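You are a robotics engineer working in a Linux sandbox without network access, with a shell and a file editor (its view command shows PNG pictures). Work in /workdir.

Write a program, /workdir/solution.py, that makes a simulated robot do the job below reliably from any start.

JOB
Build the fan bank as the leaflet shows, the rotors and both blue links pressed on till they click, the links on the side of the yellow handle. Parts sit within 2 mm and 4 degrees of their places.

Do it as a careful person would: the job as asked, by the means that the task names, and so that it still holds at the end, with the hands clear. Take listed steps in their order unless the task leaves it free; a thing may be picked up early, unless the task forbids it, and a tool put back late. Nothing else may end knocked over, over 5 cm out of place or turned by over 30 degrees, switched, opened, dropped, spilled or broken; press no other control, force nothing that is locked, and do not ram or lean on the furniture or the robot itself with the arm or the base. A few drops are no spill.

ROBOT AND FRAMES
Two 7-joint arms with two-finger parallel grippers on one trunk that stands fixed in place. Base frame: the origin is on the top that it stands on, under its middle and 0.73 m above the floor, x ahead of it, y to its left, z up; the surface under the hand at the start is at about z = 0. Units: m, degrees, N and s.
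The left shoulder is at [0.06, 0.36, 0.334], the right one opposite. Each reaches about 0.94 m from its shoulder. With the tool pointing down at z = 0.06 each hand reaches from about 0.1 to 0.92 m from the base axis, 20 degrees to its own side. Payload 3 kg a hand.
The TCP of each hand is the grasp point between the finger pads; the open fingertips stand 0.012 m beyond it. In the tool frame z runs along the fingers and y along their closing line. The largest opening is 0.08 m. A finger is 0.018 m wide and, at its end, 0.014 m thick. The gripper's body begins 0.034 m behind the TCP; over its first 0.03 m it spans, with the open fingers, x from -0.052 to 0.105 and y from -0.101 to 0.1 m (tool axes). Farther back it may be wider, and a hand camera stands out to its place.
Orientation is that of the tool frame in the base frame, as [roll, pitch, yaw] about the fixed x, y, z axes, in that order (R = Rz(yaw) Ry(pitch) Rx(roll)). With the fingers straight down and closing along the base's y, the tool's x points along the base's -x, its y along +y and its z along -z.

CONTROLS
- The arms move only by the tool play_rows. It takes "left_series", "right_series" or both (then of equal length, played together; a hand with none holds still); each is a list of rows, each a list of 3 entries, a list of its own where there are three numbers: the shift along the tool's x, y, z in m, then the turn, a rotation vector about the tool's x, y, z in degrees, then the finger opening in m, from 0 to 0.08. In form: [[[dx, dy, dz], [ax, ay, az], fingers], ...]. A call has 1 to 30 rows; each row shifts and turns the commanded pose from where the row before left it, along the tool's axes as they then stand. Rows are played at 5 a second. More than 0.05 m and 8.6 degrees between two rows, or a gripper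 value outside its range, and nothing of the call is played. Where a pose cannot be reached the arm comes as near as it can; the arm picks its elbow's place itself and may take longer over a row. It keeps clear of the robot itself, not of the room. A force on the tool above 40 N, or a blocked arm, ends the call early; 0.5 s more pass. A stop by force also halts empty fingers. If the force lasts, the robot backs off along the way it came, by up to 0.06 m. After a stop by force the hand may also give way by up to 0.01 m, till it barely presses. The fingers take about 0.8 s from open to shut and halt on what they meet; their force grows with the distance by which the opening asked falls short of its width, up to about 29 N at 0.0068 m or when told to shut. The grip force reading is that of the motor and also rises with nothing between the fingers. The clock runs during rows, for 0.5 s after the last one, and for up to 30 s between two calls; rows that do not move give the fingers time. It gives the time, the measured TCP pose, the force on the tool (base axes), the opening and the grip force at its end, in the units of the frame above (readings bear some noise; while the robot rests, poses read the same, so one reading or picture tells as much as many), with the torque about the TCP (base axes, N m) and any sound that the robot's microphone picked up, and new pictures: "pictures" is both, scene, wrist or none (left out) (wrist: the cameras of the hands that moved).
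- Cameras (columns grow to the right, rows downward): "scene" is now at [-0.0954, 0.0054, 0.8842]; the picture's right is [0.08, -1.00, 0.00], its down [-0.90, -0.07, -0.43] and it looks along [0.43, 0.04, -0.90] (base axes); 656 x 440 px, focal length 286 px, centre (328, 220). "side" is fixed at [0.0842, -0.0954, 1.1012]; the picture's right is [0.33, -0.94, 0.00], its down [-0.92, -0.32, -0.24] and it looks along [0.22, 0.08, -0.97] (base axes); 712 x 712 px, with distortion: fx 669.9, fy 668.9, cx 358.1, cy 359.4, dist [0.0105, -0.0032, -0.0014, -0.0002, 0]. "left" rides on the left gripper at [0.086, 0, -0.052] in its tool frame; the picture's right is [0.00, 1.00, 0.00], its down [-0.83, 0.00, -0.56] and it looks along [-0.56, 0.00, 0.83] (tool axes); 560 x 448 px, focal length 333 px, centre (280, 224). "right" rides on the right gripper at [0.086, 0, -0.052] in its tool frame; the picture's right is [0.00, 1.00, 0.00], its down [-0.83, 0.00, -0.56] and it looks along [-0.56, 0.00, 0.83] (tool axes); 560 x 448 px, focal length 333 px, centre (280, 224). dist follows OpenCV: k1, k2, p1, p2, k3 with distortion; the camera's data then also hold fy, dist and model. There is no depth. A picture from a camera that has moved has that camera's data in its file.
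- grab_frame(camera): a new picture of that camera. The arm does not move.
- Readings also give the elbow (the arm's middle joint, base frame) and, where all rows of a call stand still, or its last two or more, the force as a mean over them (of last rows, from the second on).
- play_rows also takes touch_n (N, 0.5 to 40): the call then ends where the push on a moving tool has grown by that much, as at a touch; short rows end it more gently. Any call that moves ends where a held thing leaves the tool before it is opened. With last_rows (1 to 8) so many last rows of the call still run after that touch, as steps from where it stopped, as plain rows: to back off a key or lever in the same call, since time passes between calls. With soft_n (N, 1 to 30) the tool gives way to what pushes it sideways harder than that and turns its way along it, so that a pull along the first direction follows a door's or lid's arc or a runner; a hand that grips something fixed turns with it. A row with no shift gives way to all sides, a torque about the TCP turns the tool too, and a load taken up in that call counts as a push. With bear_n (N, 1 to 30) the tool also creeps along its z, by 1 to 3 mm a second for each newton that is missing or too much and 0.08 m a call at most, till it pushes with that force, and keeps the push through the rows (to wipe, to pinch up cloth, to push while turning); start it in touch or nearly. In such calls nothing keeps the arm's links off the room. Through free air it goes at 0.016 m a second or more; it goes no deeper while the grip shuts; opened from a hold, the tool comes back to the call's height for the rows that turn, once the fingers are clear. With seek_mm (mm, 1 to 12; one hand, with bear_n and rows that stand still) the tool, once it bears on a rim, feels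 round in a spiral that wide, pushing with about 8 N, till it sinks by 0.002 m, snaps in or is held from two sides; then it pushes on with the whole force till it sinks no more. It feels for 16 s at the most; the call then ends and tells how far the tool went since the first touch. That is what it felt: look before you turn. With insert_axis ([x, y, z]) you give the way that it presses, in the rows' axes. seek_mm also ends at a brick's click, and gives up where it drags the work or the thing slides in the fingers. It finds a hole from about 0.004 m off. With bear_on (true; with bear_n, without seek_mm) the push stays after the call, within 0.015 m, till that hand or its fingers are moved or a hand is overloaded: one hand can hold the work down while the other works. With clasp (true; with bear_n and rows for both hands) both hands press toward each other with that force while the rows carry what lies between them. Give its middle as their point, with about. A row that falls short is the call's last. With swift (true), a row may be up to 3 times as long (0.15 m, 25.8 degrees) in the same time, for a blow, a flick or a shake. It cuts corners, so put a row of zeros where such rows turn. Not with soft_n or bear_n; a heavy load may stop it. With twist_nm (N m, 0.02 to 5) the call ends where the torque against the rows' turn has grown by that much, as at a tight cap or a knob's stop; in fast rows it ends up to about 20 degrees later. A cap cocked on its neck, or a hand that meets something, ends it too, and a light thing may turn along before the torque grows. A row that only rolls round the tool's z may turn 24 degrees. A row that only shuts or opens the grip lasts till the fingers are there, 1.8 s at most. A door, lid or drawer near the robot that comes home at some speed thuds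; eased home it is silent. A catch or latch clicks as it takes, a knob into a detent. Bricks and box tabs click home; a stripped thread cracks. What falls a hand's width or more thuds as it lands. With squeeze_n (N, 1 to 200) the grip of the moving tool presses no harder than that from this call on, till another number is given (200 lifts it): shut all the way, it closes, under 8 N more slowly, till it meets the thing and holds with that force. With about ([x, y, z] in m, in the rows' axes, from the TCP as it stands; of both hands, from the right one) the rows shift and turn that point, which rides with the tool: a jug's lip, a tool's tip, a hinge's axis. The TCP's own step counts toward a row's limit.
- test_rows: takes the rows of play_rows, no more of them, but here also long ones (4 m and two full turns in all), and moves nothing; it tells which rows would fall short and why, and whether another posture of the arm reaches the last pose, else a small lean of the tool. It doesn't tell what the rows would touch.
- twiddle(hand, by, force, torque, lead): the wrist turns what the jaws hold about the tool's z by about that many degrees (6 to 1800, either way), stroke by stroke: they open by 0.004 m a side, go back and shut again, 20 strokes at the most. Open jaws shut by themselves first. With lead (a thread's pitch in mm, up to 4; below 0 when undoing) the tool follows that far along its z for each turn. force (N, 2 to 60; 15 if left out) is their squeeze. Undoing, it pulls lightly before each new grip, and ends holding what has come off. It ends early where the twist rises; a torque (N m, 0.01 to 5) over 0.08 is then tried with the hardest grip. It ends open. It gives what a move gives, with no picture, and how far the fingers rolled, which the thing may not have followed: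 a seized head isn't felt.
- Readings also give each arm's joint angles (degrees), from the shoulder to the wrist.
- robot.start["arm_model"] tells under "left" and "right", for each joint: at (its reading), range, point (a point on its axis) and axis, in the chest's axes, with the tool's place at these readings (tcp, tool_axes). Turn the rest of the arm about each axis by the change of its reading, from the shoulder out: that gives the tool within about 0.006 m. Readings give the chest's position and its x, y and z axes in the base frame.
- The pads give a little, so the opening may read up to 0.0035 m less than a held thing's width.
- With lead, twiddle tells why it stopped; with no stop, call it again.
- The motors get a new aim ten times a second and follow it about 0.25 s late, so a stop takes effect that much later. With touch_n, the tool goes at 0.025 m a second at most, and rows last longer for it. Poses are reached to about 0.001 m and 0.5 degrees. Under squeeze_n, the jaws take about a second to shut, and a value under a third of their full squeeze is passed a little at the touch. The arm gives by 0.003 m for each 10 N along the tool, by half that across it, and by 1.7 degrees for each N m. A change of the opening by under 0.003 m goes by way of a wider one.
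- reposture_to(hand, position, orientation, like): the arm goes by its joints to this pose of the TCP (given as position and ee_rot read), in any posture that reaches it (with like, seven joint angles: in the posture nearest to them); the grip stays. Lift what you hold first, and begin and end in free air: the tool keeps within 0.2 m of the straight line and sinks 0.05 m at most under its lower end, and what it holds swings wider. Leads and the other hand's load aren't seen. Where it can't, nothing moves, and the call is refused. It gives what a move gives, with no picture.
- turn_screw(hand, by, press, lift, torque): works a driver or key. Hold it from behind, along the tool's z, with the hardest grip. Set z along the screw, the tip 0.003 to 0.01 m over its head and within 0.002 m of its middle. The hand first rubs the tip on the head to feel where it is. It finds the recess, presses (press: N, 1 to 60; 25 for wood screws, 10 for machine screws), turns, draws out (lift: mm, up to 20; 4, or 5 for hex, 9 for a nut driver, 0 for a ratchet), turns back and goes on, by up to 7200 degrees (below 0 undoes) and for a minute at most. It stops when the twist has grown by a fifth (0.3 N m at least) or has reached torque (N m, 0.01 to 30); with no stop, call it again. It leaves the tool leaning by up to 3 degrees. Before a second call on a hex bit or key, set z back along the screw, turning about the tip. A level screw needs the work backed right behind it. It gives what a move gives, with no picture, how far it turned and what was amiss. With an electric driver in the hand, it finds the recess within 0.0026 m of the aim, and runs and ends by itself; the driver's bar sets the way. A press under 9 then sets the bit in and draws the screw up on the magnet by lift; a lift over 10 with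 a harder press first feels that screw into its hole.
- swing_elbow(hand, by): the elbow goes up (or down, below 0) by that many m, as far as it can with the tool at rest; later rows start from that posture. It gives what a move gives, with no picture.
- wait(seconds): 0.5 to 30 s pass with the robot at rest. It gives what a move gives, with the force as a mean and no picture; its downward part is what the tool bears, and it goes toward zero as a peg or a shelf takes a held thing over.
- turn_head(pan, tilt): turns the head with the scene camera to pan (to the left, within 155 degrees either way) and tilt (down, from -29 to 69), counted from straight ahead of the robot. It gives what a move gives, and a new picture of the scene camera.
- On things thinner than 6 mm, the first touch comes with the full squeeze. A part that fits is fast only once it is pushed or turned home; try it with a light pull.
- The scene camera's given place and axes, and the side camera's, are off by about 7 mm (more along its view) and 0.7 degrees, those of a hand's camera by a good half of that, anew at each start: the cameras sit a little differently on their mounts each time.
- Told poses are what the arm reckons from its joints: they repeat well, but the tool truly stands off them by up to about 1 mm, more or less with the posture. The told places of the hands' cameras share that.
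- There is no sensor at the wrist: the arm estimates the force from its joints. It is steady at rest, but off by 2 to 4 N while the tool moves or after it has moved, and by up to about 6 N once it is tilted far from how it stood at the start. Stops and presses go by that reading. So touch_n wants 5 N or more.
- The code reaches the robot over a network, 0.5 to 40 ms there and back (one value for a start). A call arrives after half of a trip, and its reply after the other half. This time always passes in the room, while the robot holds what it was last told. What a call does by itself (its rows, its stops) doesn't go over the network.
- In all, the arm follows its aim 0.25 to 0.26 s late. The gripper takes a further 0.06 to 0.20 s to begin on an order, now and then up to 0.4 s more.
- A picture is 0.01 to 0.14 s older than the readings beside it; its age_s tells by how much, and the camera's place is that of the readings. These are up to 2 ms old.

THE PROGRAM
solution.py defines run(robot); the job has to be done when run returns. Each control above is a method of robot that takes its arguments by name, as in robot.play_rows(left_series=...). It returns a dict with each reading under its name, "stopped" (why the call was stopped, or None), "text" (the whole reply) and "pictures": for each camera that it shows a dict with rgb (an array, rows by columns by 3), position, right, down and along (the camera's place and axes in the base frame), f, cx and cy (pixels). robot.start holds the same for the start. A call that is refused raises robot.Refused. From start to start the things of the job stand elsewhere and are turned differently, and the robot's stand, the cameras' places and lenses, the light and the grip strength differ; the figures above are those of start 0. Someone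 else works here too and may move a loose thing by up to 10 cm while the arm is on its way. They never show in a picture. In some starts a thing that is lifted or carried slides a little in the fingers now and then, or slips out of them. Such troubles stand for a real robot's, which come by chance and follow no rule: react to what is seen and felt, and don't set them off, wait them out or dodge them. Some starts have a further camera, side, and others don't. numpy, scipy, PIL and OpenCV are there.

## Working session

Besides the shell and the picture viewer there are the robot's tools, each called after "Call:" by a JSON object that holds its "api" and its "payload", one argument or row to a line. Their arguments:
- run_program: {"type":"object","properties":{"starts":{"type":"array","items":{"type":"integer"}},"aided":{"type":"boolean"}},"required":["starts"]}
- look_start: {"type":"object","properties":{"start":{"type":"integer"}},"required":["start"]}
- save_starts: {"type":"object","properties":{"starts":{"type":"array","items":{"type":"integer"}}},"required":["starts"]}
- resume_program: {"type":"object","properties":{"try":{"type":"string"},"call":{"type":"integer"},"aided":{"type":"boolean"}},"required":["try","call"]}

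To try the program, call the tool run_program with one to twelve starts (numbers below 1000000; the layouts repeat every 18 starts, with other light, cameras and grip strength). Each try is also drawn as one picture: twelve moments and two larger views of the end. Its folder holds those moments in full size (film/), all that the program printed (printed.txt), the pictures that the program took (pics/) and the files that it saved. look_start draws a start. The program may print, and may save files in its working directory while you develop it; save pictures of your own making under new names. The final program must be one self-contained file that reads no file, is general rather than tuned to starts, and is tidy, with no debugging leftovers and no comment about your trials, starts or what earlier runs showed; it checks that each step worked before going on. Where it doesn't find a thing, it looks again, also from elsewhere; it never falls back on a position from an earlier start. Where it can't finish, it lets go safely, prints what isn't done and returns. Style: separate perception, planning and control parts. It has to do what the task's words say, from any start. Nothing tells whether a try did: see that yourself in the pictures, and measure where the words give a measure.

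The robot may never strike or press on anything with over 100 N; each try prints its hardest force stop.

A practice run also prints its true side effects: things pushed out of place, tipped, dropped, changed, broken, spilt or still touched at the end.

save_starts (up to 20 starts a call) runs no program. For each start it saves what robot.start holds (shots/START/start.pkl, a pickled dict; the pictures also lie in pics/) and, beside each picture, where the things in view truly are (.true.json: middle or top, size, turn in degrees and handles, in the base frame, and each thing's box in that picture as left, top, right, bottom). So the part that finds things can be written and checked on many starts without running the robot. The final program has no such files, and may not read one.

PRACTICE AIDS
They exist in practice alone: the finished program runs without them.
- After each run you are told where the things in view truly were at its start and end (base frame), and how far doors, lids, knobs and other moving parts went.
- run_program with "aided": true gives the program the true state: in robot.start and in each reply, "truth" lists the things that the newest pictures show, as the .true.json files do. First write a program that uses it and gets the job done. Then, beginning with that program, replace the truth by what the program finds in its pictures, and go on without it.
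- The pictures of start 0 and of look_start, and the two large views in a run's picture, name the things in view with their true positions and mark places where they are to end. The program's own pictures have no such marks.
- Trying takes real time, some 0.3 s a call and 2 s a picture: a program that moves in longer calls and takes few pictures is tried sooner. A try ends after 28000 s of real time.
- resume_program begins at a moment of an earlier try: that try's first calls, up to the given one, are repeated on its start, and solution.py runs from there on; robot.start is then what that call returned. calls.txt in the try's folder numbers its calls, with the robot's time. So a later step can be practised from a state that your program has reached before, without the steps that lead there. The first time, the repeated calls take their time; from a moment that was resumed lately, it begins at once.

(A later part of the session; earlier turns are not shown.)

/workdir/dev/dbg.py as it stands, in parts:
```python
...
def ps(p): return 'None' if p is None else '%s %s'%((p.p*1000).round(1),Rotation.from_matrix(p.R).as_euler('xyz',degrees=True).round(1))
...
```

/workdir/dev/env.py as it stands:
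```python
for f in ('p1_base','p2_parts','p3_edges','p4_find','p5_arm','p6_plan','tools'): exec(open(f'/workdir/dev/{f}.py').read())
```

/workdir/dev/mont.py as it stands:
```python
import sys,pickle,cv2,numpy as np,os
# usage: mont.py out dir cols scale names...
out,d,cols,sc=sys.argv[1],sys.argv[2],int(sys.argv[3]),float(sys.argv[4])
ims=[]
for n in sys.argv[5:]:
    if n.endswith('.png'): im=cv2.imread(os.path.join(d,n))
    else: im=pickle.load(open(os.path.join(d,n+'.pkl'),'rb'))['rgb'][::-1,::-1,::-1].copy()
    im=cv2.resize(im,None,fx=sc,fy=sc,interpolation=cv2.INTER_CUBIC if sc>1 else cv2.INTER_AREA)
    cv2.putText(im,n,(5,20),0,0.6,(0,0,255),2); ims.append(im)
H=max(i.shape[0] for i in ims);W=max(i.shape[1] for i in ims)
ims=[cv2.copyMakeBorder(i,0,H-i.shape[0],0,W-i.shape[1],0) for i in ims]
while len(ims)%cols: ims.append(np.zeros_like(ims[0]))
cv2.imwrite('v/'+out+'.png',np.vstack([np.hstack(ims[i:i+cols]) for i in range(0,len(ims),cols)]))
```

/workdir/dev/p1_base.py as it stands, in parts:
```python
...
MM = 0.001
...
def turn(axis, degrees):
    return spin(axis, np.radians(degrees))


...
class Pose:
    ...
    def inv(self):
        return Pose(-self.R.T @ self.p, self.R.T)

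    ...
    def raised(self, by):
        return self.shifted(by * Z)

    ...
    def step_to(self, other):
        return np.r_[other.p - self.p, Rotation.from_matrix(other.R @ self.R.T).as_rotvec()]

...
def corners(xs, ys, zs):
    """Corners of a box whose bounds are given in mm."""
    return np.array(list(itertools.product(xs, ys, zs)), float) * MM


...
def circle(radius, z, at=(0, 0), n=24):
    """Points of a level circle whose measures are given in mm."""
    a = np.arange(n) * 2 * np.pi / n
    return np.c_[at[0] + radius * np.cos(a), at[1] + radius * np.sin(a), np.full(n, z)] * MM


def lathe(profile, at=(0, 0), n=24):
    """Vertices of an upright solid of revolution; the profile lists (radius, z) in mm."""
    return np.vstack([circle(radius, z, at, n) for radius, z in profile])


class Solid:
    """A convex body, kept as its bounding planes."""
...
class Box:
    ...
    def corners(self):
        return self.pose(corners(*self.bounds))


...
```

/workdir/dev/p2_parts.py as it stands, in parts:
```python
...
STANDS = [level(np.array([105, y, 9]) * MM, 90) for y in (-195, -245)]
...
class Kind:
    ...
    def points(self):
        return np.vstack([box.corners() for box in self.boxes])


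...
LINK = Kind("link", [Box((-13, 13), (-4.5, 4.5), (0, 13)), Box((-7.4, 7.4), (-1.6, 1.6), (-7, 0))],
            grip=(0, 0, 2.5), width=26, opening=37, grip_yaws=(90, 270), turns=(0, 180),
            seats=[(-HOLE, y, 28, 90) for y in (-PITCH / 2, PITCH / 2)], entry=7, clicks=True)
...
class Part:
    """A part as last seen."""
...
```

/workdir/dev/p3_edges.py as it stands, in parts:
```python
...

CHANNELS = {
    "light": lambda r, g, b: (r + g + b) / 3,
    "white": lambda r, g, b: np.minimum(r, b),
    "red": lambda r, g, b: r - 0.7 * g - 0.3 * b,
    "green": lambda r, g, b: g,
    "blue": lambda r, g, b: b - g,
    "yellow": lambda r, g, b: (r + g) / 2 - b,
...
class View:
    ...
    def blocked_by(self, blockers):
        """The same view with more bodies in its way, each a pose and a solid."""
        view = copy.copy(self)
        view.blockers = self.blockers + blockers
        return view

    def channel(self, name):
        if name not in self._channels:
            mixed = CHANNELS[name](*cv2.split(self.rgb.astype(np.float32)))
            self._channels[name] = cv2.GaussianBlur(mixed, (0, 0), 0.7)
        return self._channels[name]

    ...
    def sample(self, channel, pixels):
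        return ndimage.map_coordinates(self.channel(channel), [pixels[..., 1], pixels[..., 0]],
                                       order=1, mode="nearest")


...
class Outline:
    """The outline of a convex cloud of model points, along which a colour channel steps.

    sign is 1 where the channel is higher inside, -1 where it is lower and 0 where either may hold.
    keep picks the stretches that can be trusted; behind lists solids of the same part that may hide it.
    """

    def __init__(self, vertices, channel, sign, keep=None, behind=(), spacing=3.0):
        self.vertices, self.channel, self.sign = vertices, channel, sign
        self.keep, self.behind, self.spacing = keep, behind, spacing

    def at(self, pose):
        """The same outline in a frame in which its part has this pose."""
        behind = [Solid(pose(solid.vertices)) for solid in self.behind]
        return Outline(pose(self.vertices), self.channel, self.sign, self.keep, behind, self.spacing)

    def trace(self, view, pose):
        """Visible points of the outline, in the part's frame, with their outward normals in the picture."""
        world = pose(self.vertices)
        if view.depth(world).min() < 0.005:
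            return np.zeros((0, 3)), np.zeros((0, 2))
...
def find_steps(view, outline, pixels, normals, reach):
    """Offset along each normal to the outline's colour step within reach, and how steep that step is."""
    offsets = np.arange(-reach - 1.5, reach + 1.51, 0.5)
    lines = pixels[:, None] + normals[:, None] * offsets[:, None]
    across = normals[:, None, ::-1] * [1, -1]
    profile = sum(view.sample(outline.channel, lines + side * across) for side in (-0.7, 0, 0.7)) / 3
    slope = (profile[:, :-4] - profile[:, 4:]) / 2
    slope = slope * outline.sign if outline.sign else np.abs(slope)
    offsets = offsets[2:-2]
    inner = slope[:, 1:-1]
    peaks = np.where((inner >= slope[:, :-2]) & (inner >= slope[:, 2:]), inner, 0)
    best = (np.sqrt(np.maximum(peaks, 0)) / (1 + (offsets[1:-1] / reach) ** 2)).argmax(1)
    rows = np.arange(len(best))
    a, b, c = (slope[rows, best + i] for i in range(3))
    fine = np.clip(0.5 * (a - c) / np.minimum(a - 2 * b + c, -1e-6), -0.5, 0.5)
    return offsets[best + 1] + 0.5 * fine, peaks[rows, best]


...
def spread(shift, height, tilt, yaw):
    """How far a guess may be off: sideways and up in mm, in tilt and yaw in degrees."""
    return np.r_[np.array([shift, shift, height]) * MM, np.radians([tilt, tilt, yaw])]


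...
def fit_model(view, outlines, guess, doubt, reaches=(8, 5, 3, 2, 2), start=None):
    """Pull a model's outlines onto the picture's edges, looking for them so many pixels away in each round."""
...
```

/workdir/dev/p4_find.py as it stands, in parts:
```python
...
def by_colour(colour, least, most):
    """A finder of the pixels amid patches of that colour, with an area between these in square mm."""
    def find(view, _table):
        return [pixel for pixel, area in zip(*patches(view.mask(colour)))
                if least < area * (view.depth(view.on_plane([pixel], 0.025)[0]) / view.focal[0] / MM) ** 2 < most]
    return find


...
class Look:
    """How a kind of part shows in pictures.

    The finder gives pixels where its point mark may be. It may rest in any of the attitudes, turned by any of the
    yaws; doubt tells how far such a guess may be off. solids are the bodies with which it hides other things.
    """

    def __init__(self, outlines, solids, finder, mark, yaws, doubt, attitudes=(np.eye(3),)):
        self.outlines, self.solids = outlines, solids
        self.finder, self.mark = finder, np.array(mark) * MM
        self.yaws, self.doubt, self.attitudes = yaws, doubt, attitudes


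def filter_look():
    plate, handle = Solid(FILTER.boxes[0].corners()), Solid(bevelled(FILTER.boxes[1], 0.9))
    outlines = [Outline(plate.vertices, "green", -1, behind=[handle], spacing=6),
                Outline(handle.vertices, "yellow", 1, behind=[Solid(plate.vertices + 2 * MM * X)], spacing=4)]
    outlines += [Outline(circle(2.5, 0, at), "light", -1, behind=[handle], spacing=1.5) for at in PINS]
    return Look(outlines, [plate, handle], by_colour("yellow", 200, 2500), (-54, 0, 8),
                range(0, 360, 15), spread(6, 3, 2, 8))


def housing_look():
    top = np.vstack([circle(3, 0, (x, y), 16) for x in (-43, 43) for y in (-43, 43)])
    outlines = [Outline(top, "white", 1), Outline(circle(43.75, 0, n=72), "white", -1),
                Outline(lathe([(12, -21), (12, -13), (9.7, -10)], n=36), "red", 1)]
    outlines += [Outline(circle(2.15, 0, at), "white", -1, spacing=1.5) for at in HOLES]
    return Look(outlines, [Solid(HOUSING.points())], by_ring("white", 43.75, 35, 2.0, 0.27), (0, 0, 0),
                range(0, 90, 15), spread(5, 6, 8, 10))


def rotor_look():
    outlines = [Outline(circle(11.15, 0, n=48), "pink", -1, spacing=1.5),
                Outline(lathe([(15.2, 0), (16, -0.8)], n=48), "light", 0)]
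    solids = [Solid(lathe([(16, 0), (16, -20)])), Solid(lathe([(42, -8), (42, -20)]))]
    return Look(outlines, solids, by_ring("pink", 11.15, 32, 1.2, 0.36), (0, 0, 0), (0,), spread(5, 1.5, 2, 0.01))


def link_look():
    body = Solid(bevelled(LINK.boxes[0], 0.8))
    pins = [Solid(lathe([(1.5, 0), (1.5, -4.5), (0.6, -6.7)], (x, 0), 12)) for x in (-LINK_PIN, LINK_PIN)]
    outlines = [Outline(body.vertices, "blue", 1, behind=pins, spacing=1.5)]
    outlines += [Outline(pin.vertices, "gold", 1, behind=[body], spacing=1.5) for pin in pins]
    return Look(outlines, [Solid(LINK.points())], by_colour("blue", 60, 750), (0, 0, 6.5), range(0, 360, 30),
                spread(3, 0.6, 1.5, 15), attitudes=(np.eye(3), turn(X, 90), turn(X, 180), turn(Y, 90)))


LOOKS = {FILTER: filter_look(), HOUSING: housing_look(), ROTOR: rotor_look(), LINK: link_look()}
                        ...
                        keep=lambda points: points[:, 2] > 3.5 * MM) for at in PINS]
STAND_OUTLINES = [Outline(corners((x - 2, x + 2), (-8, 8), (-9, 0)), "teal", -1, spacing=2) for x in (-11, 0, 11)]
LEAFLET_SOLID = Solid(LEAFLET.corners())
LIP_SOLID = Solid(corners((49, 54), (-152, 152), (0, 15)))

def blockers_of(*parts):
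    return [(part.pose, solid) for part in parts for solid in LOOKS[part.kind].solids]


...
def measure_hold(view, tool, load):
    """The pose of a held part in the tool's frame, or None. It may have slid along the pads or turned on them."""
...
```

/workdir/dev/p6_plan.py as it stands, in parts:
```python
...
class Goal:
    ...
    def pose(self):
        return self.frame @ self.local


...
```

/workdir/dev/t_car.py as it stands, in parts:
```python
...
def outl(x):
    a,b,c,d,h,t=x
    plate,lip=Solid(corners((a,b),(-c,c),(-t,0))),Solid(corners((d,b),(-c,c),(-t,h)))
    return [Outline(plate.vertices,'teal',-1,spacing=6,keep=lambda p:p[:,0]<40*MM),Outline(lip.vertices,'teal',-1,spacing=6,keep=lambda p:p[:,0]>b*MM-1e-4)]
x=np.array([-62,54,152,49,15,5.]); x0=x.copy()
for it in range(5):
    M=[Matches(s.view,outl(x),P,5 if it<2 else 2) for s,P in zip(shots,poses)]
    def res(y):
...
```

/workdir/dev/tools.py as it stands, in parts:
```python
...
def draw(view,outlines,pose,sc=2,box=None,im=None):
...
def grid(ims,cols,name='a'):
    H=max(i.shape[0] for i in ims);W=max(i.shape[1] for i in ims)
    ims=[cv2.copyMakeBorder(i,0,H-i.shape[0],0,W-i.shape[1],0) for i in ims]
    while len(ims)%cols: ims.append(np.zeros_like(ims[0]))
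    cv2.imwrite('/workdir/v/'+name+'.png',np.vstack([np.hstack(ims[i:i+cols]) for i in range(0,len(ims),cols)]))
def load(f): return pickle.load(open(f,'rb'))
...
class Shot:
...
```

View /workdir/v/a.png

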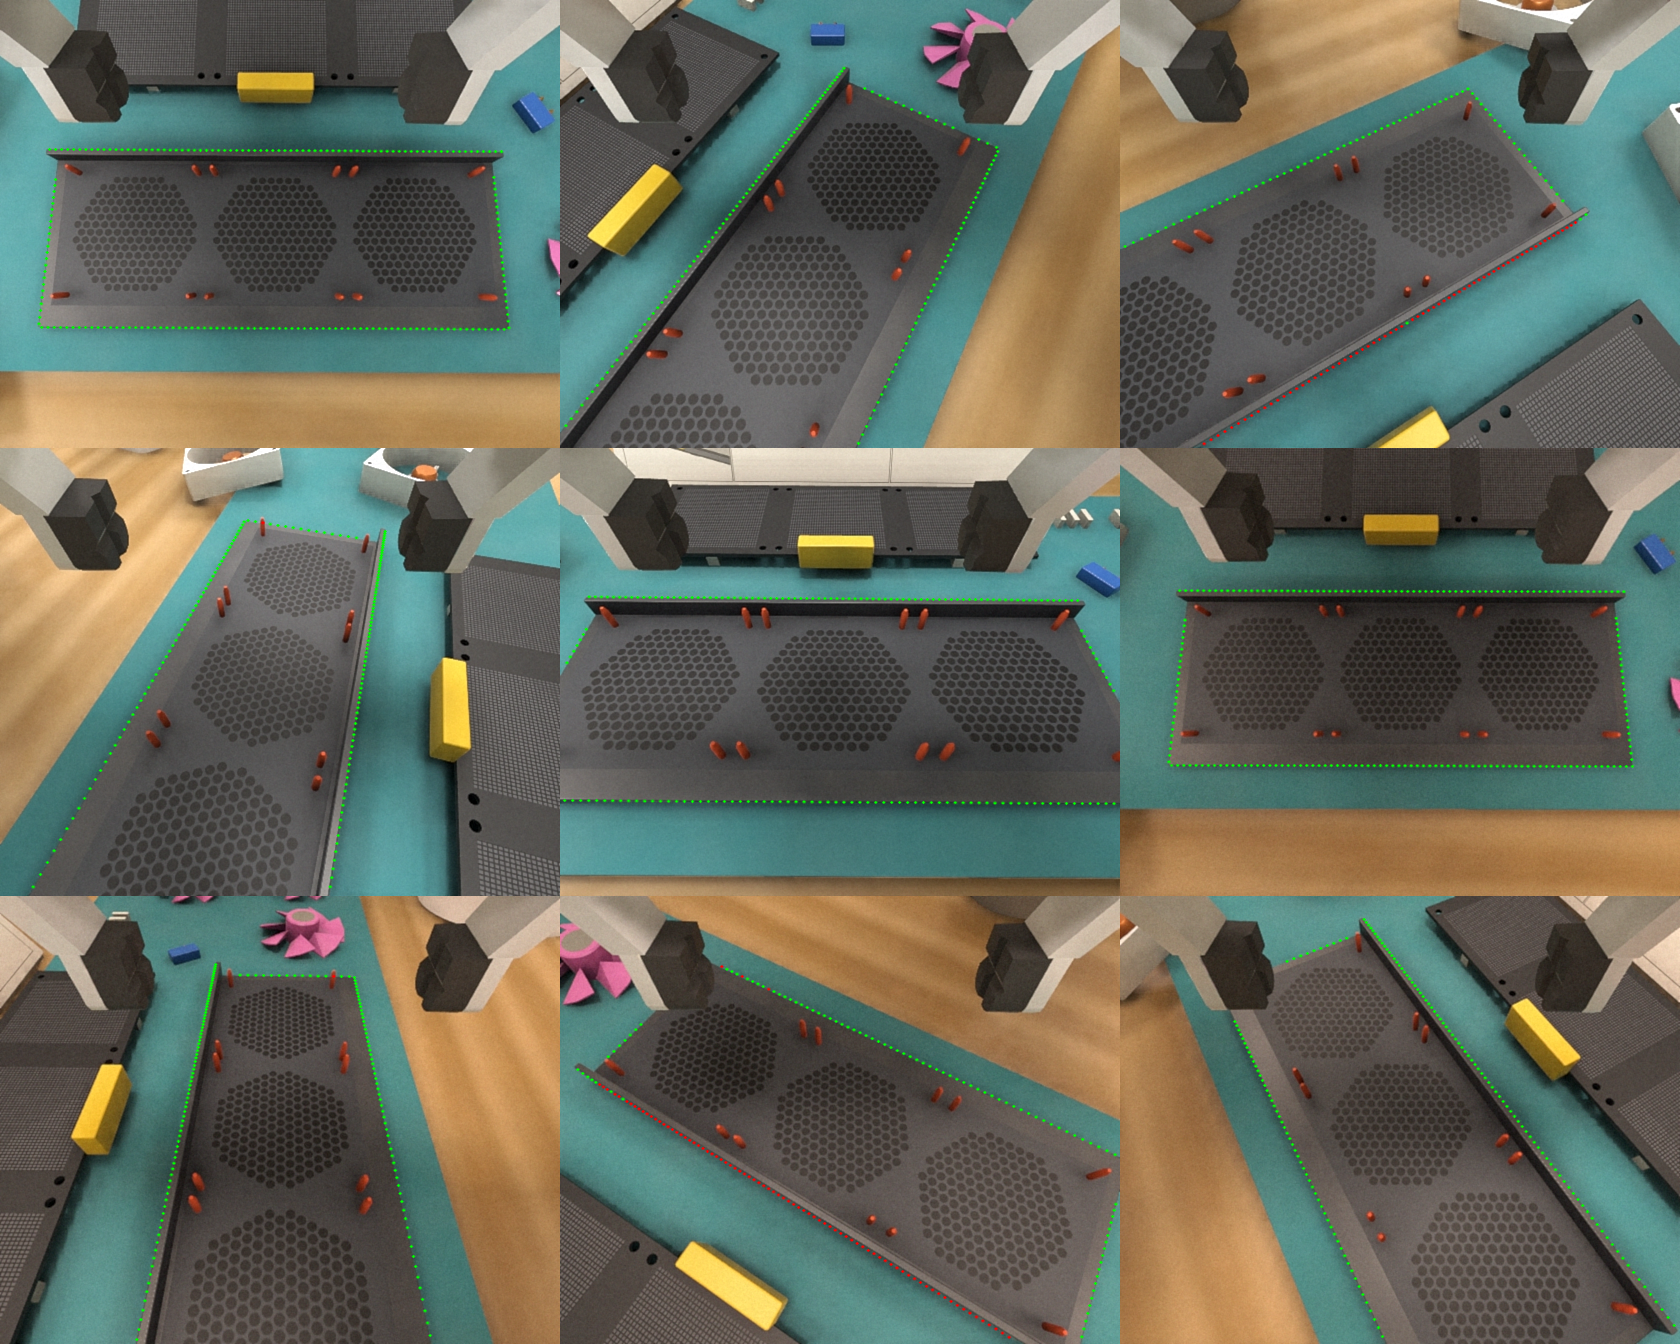

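```bash
cd /workdir && sed -i 's/x=np.array(\[-62,54,152,49,15,5.\])/x=np.array([-61.7,52,151.2,49,14,5.])/; s/5 if it<2 else 2/3 if it<2 else 2/' dev/t_car.py && python dev/t_car.py && sed "s/'teal',-1/'green',-1/g" dev/t_car.py > /tmp/c.py && python /tmp/c.py; python - <<'E'
import json,glob
for f in glob.glob('/workdir/shots/0/pics/*scene*.true.json'):
    for t in json.load(open(f))['things']:
        if 'carrier' in t['name'] or 'filter' in t['name']: print(t)
E
```

```text
[-61.72  53.84 151.2   49.    10.96   2.39] 0.25444563507305085
[-61.72  53.93 151.2   49.    10.83   2.41] 0.2427567245901884
[-61.72  53.93 151.2   49.    10.82   2.41] 0.25684205972521945
[-61.72  53.93 151.2   49.    10.82   2.41] 0.2568883192199386
[-61.72  53.93 151.2   49.    10.82   2.41] 0.25679988690749217
[-61.87  54.08 151.32  49.    10.62   4.22] 0.3483855274888166
[-61.91  54.1  151.3   49.    10.62   3.84] 0.3622237209750102
[-61.91  54.09 151.31  49.    10.63   3.83] 0.3384099723227285
[-61.91  54.09 151.31  49.    10.63   3.82] 0.3366567452752735
[-61.91  54.09 151.31  49.    10.63   3.82] 0.336633866143523
{'name': 'dust filter', 'centre': [0.446, -0.015, 0.032], 'size': [0.288, 0.108, 0.018], 'yaw': -90.0, 'tilt': 0, 'foot_top_z': [0.023, 0.041], 'box': [304, 170, 387, 200]}
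{'name': 'fan carrier', 'centre': [0.296, -0.015, 0.024], 'size': [0.304, 0.116, 0.02], 'yaw': -90.0, 'tilt': 0, 'foot_top_z': [0.014, 0.034], 'box': [296, 205, 390, 246]}
```

```bash
cd /workdir && cat > /tmp/z.py <<'E'
exec(open('/workdir/dev/env.py').read())
ims=[]
for n in (66,68,72,73,74,79,90,92):
    s=Shot('010_start0',n); L=LOOKS[LINK]
    h=measure_hold(s.view,s.tool,s.load); print(n,ps(h))
    ims.append(draw(s.view,L.outlines,s.tool@h,4,box=(480,400)))
grid(ims,4)
E
python /tmp/z.py
```

```text
66 [ 1.6  0.1 15.7] [-135.8    0.7   90.3]
68 [ 0.3 -1.1 15.2] [-135.6    0.9   90. ]
72 [ 0.2  1.9 14.3] [179.9  -0.4 -89.8]
73 [-0.7 -1.  14.6] [-177.5   -0.4  -89.7]
74 [-0.3 -0.9 14.7] [-178.7   -0.4  -89.6]
79 [-8.  -0.9  8.3] [-73.6  -0.5 -90. ]
90 [-2.9  0.  13.5] [170.6   0.6  89.8]
92 [-3.5  1.1 14.6] [168.2  -0.1  90. ]
```

View /workdir/v/a.png

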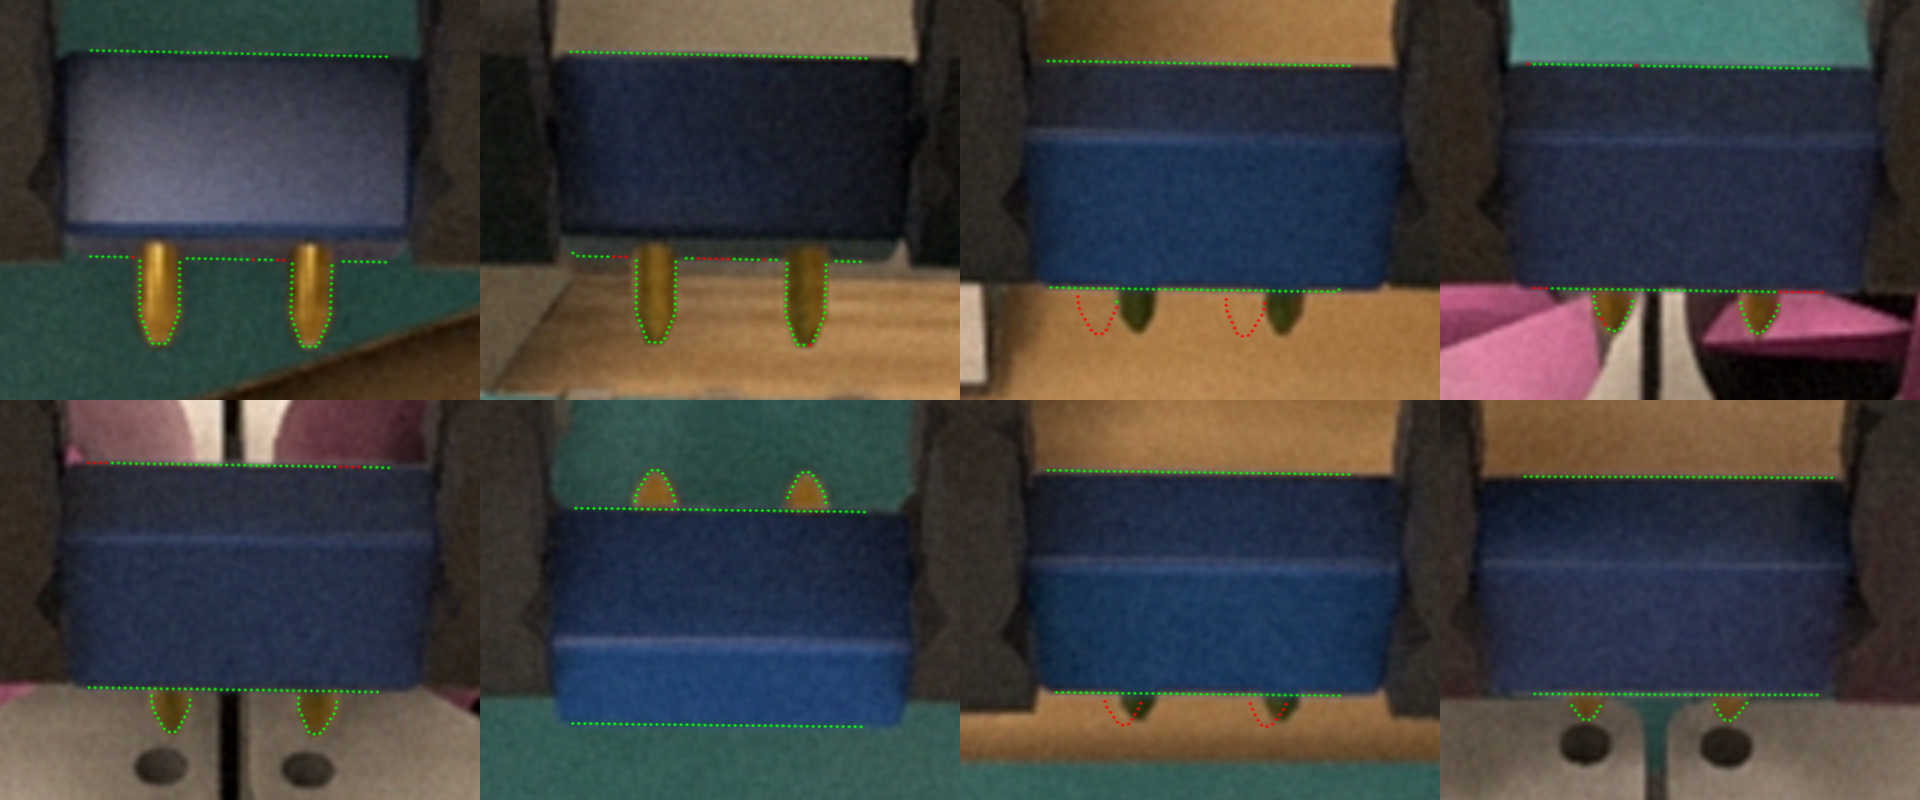

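```bash
cd /workdir && python - <<'E'
p='dev/p3_edges.py'; s=open(p).read()
s=s.replace('''CHANNELS = {
    "light": lambda r, g, b: (r + g + b) / 3,
''','''CHANNELS = {
    "r": lambda r, g, b: r,
    "g": lambda r, g, b: g,
    "b": lambda r, g, b: b,
    "light": lambda r, g, b: (r + g + b) / 3,
''').replace('''    "green": lambda r, g, b: g,
''','')
s=s.replace('''    def channel(self, name):''','''    def within(self, frame):
        """The same view for poses that are given in this frame."""
        view, back = copy.copy(self), frame.inv()
        view.camera, view.blockers = back @ self.camera, [(back @ pose, solid) for pose, solid in self.blockers]
        return view

    def channel(self, name):''')
s=s.replace('''    sign is 1 where the channel is higher inside, -1 where it is lower and 0 where either may hold.
''','''    sign is 1 where the channel is higher inside and -1 where it is lower; with no channel, any step counts.
''')
s=s.replace('''    def __init__(self, vertices, channel, sign, keep=None, behind=(), spacing=3.0):''','''    def __init__(self, vertices, channel=None, sign=1, keep=None, behind=(), spacing=3.0):''')
s=s.replace('''        behind = [Solid(pose(solid.vertices)) for solid in self.behind]
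        return Outline(pose(self.vertices), self.channel, self.sign, self.keep, behind, self.spacing)
''','''        behind = [Solid(pose(solid.vertices)) for solid in self.behind]
        keep = self.keep and (lambda points: self.keep(pose.inv()(points)))
        return Outline(pose(self.vertices), self.channel, self.sign, keep, behind, self.spacing)

    def hidden_by(self, solids):
        return Outline(self.vertices, self.channel, self.sign, self.keep, [*self.behind, *solids], self.spacing)
''')
s=s.replace('''    profile = sum(view.sample(outline.channel, lines + side * across) for side in (-0.7, 0, 0.7)) / 3
    slope = (profile[:, :-4] - profile[:, 4:]) / 2
    slope = slope * outline.sign if outline.sign else np.abs(slope)
''','''
    def fall(channel):
        profile = sum(view.sample(channel, lines + side * across) for side in (-0.7, 0, 0.7)) / 3
        return (profile[:, :-4] - profile[:, 4:]) / 2

    slope = outline.sign * fall(outline.channel) if outline.channel else np.sqrt(sum(fall(c) ** 2 for c in "rgb") / 3)
''')
open(p,'w').write(s)

p='dev/p4_find.py'; s=open(p).read()
s=s.replace('"green", -1','"g", -1').replace('''Outline(lathe([(15.2, 0), (16, -0.8)], n=48), "light", 0)''','''Outline(lathe([(15.2, 0), (16, -0.8)], n=48))''')
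s=s.replace('''    top = np.vstack([circle(3, 0, (x, y), 16) for x in (-43, 43) for y in (-43, 43)])
    outlines = [Outline(top, "white", 1), Outline(circle(43.75, 0, n=72), "white", -1),
''','''    body = np.vstack([lathe([(3, 0), (3, -25)], (x, y), 16) for x in (-43, 43) for y in (-43, 43)])
    outlines = [Outline(body, "white", 1, keep=lambda points: points[:, 2] > -0.5 * MM),
                Outline(body, spacing=5, keep=lambda points: points[:, 2] <= -0.5 * MM),
                Outline(circle(43.75, 0, n=72), "white", -1),
''')
s=s.replace('''    yaws; doubt tells how far such a guess may be off. solids are the bodies with which it hides other things.
    """

    def __init__(self, outlines, solids, finder, mark, yaws, doubt, attitudes=(np.eye(3),)):
        self.outlines, self.solids = outlines, solids
''','''    yaws; doubt tells how far such a guess may be off. solids are the bodies with which it hides other things,
    and held are its outlines in the fingers, where anything may be behind it.
    """

    def __init__(self, outlines, solids, finder, mark, yaws, doubt, attitudes=(np.eye(3),), held=None):
        self.outlines, self.held, self.solids = outlines, held or outlines, solids
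''')
s=s.replace('''    return Look(outlines, [Solid(LINK.points())], by_colour("blue", 60, 750), (0, 0, 6.5), range(0, 360, 30),
                spread(3, 0.6, 1.5, 15), attitudes=(np.eye(3), turn(X, 90), turn(X, 180), turn(Y, 90)))''','''    held = [Outline(outline.vertices, behind=outline.behind, spacing=1.5) for outline in outlines]
    return Look(outlines, [Solid(LINK.points())], by_colour("blue", 60, 750), (0, 0, 6.5), range(0, 360, 30),
                spread(3, 0.6, 1.5, 15), (np.eye(3), turn(X, 90), turn(X, 180), turn(Y, 90)), held)''')
s=s.replace('''STAND_OUTLINES =''','''PLATE_OUTLINE = Outline(corners((-61.7, 54), (-151.2, 151.2), (-2.4, 0)), "teal", -1, spacing=8,
                        keep=lambda points: points[:, 0] < 40 * MM)
STAND_OUTLINES =''')
s=s.replace("LIP_SOLID = Solid(corners((49, 54), (-152, 152), (0, 15)))","LIP_SOLID = Solid(corners((49, 54), (-152, 152), (0, 11)))")
open(p,'w').write(s)
E
cat > dev/t_stand.py <<'E'
exec(open('/workdir/dev/env.py').read())
for n in (63,67,76,85,59,81):
    s=Shot('010_start0',n); line='%d '%n
    v=s.view.blocked_by(blockers_of(Part(LINK,s.tool@s.load.pose))) if s.load else s.view
    for h in (7,8,9):
        O=[Outline(corners((x-2,x+2),(-8,8),(-h,0)),'teal',-1,spacing=2) for x in (-11,0,11)]
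        for st in STANDS:
            g=(s.bench.board@st).raised((h-9)*MM); f=fit_model(v,O,g,spread(2,1,.2,.5),(5,3,2,2))
            if f.share>0.4: line+=' h%d %s %.2f |'%(h,(g.step_to(f.pose)[:3]*1000).round(1),f.share)
    print(line)
E
python dev/t_stand.py; python dev/mont.py a runs/010_start0 3 1 v067 v068 v069 v070 v076 v085
```

```text
63 
67  h7 [-1.  -0.3  1.5] 0.74 | h7 [-0.7  0.2  1.1] 0.78 | h8 [ 0.7  0.4 -0.3] 0.90 | h8 [0.1 0.2 0.1] 0.87 | h9 [ 1.   0.6 -1.5] 0.72 | h9 [ 0.6  0.2 -0.2] 0.79 |
76  h7 [-0.2  0.4  0.7] 0.78 | h7 [0.2 0.2 0.3] 0.73 | h8 [-0.1  0.4  0. ] 0.83 | h8 [-0.1  0.5  0.1] 0.91 | h9 [-0.   0.4 -0.8] 0.82 | h9 [-0.1  0.6 -0.5] 0.90 |
85  h7 [-0.8 -0.3  1.1] 0.70 | h7 [-0.7  0.2  1. ] 0.79 | h8 [ 1.   0.4 -0.6] 0.89 | h8 [ 0.2  0.2 -0. ] 0.88 | h9 [ 1.4  0.6 -1.8] 0.73 | h9 [ 0.6  0.2 -0.3] 0.79 |
59  h7 [-0.5  0.4  1.7] 0.73 | h8 [-0.5  0.4  0.8] 0.78 | h9 [-0.3  0.4 -0.1] 0.79 |
81  h7 [-0.   0.1  1. ] 0.69 | h8 [-0.1  0.1  0.3] 0.79 | h9 [ 0.   0.1 -0.5] 0.80 |
```

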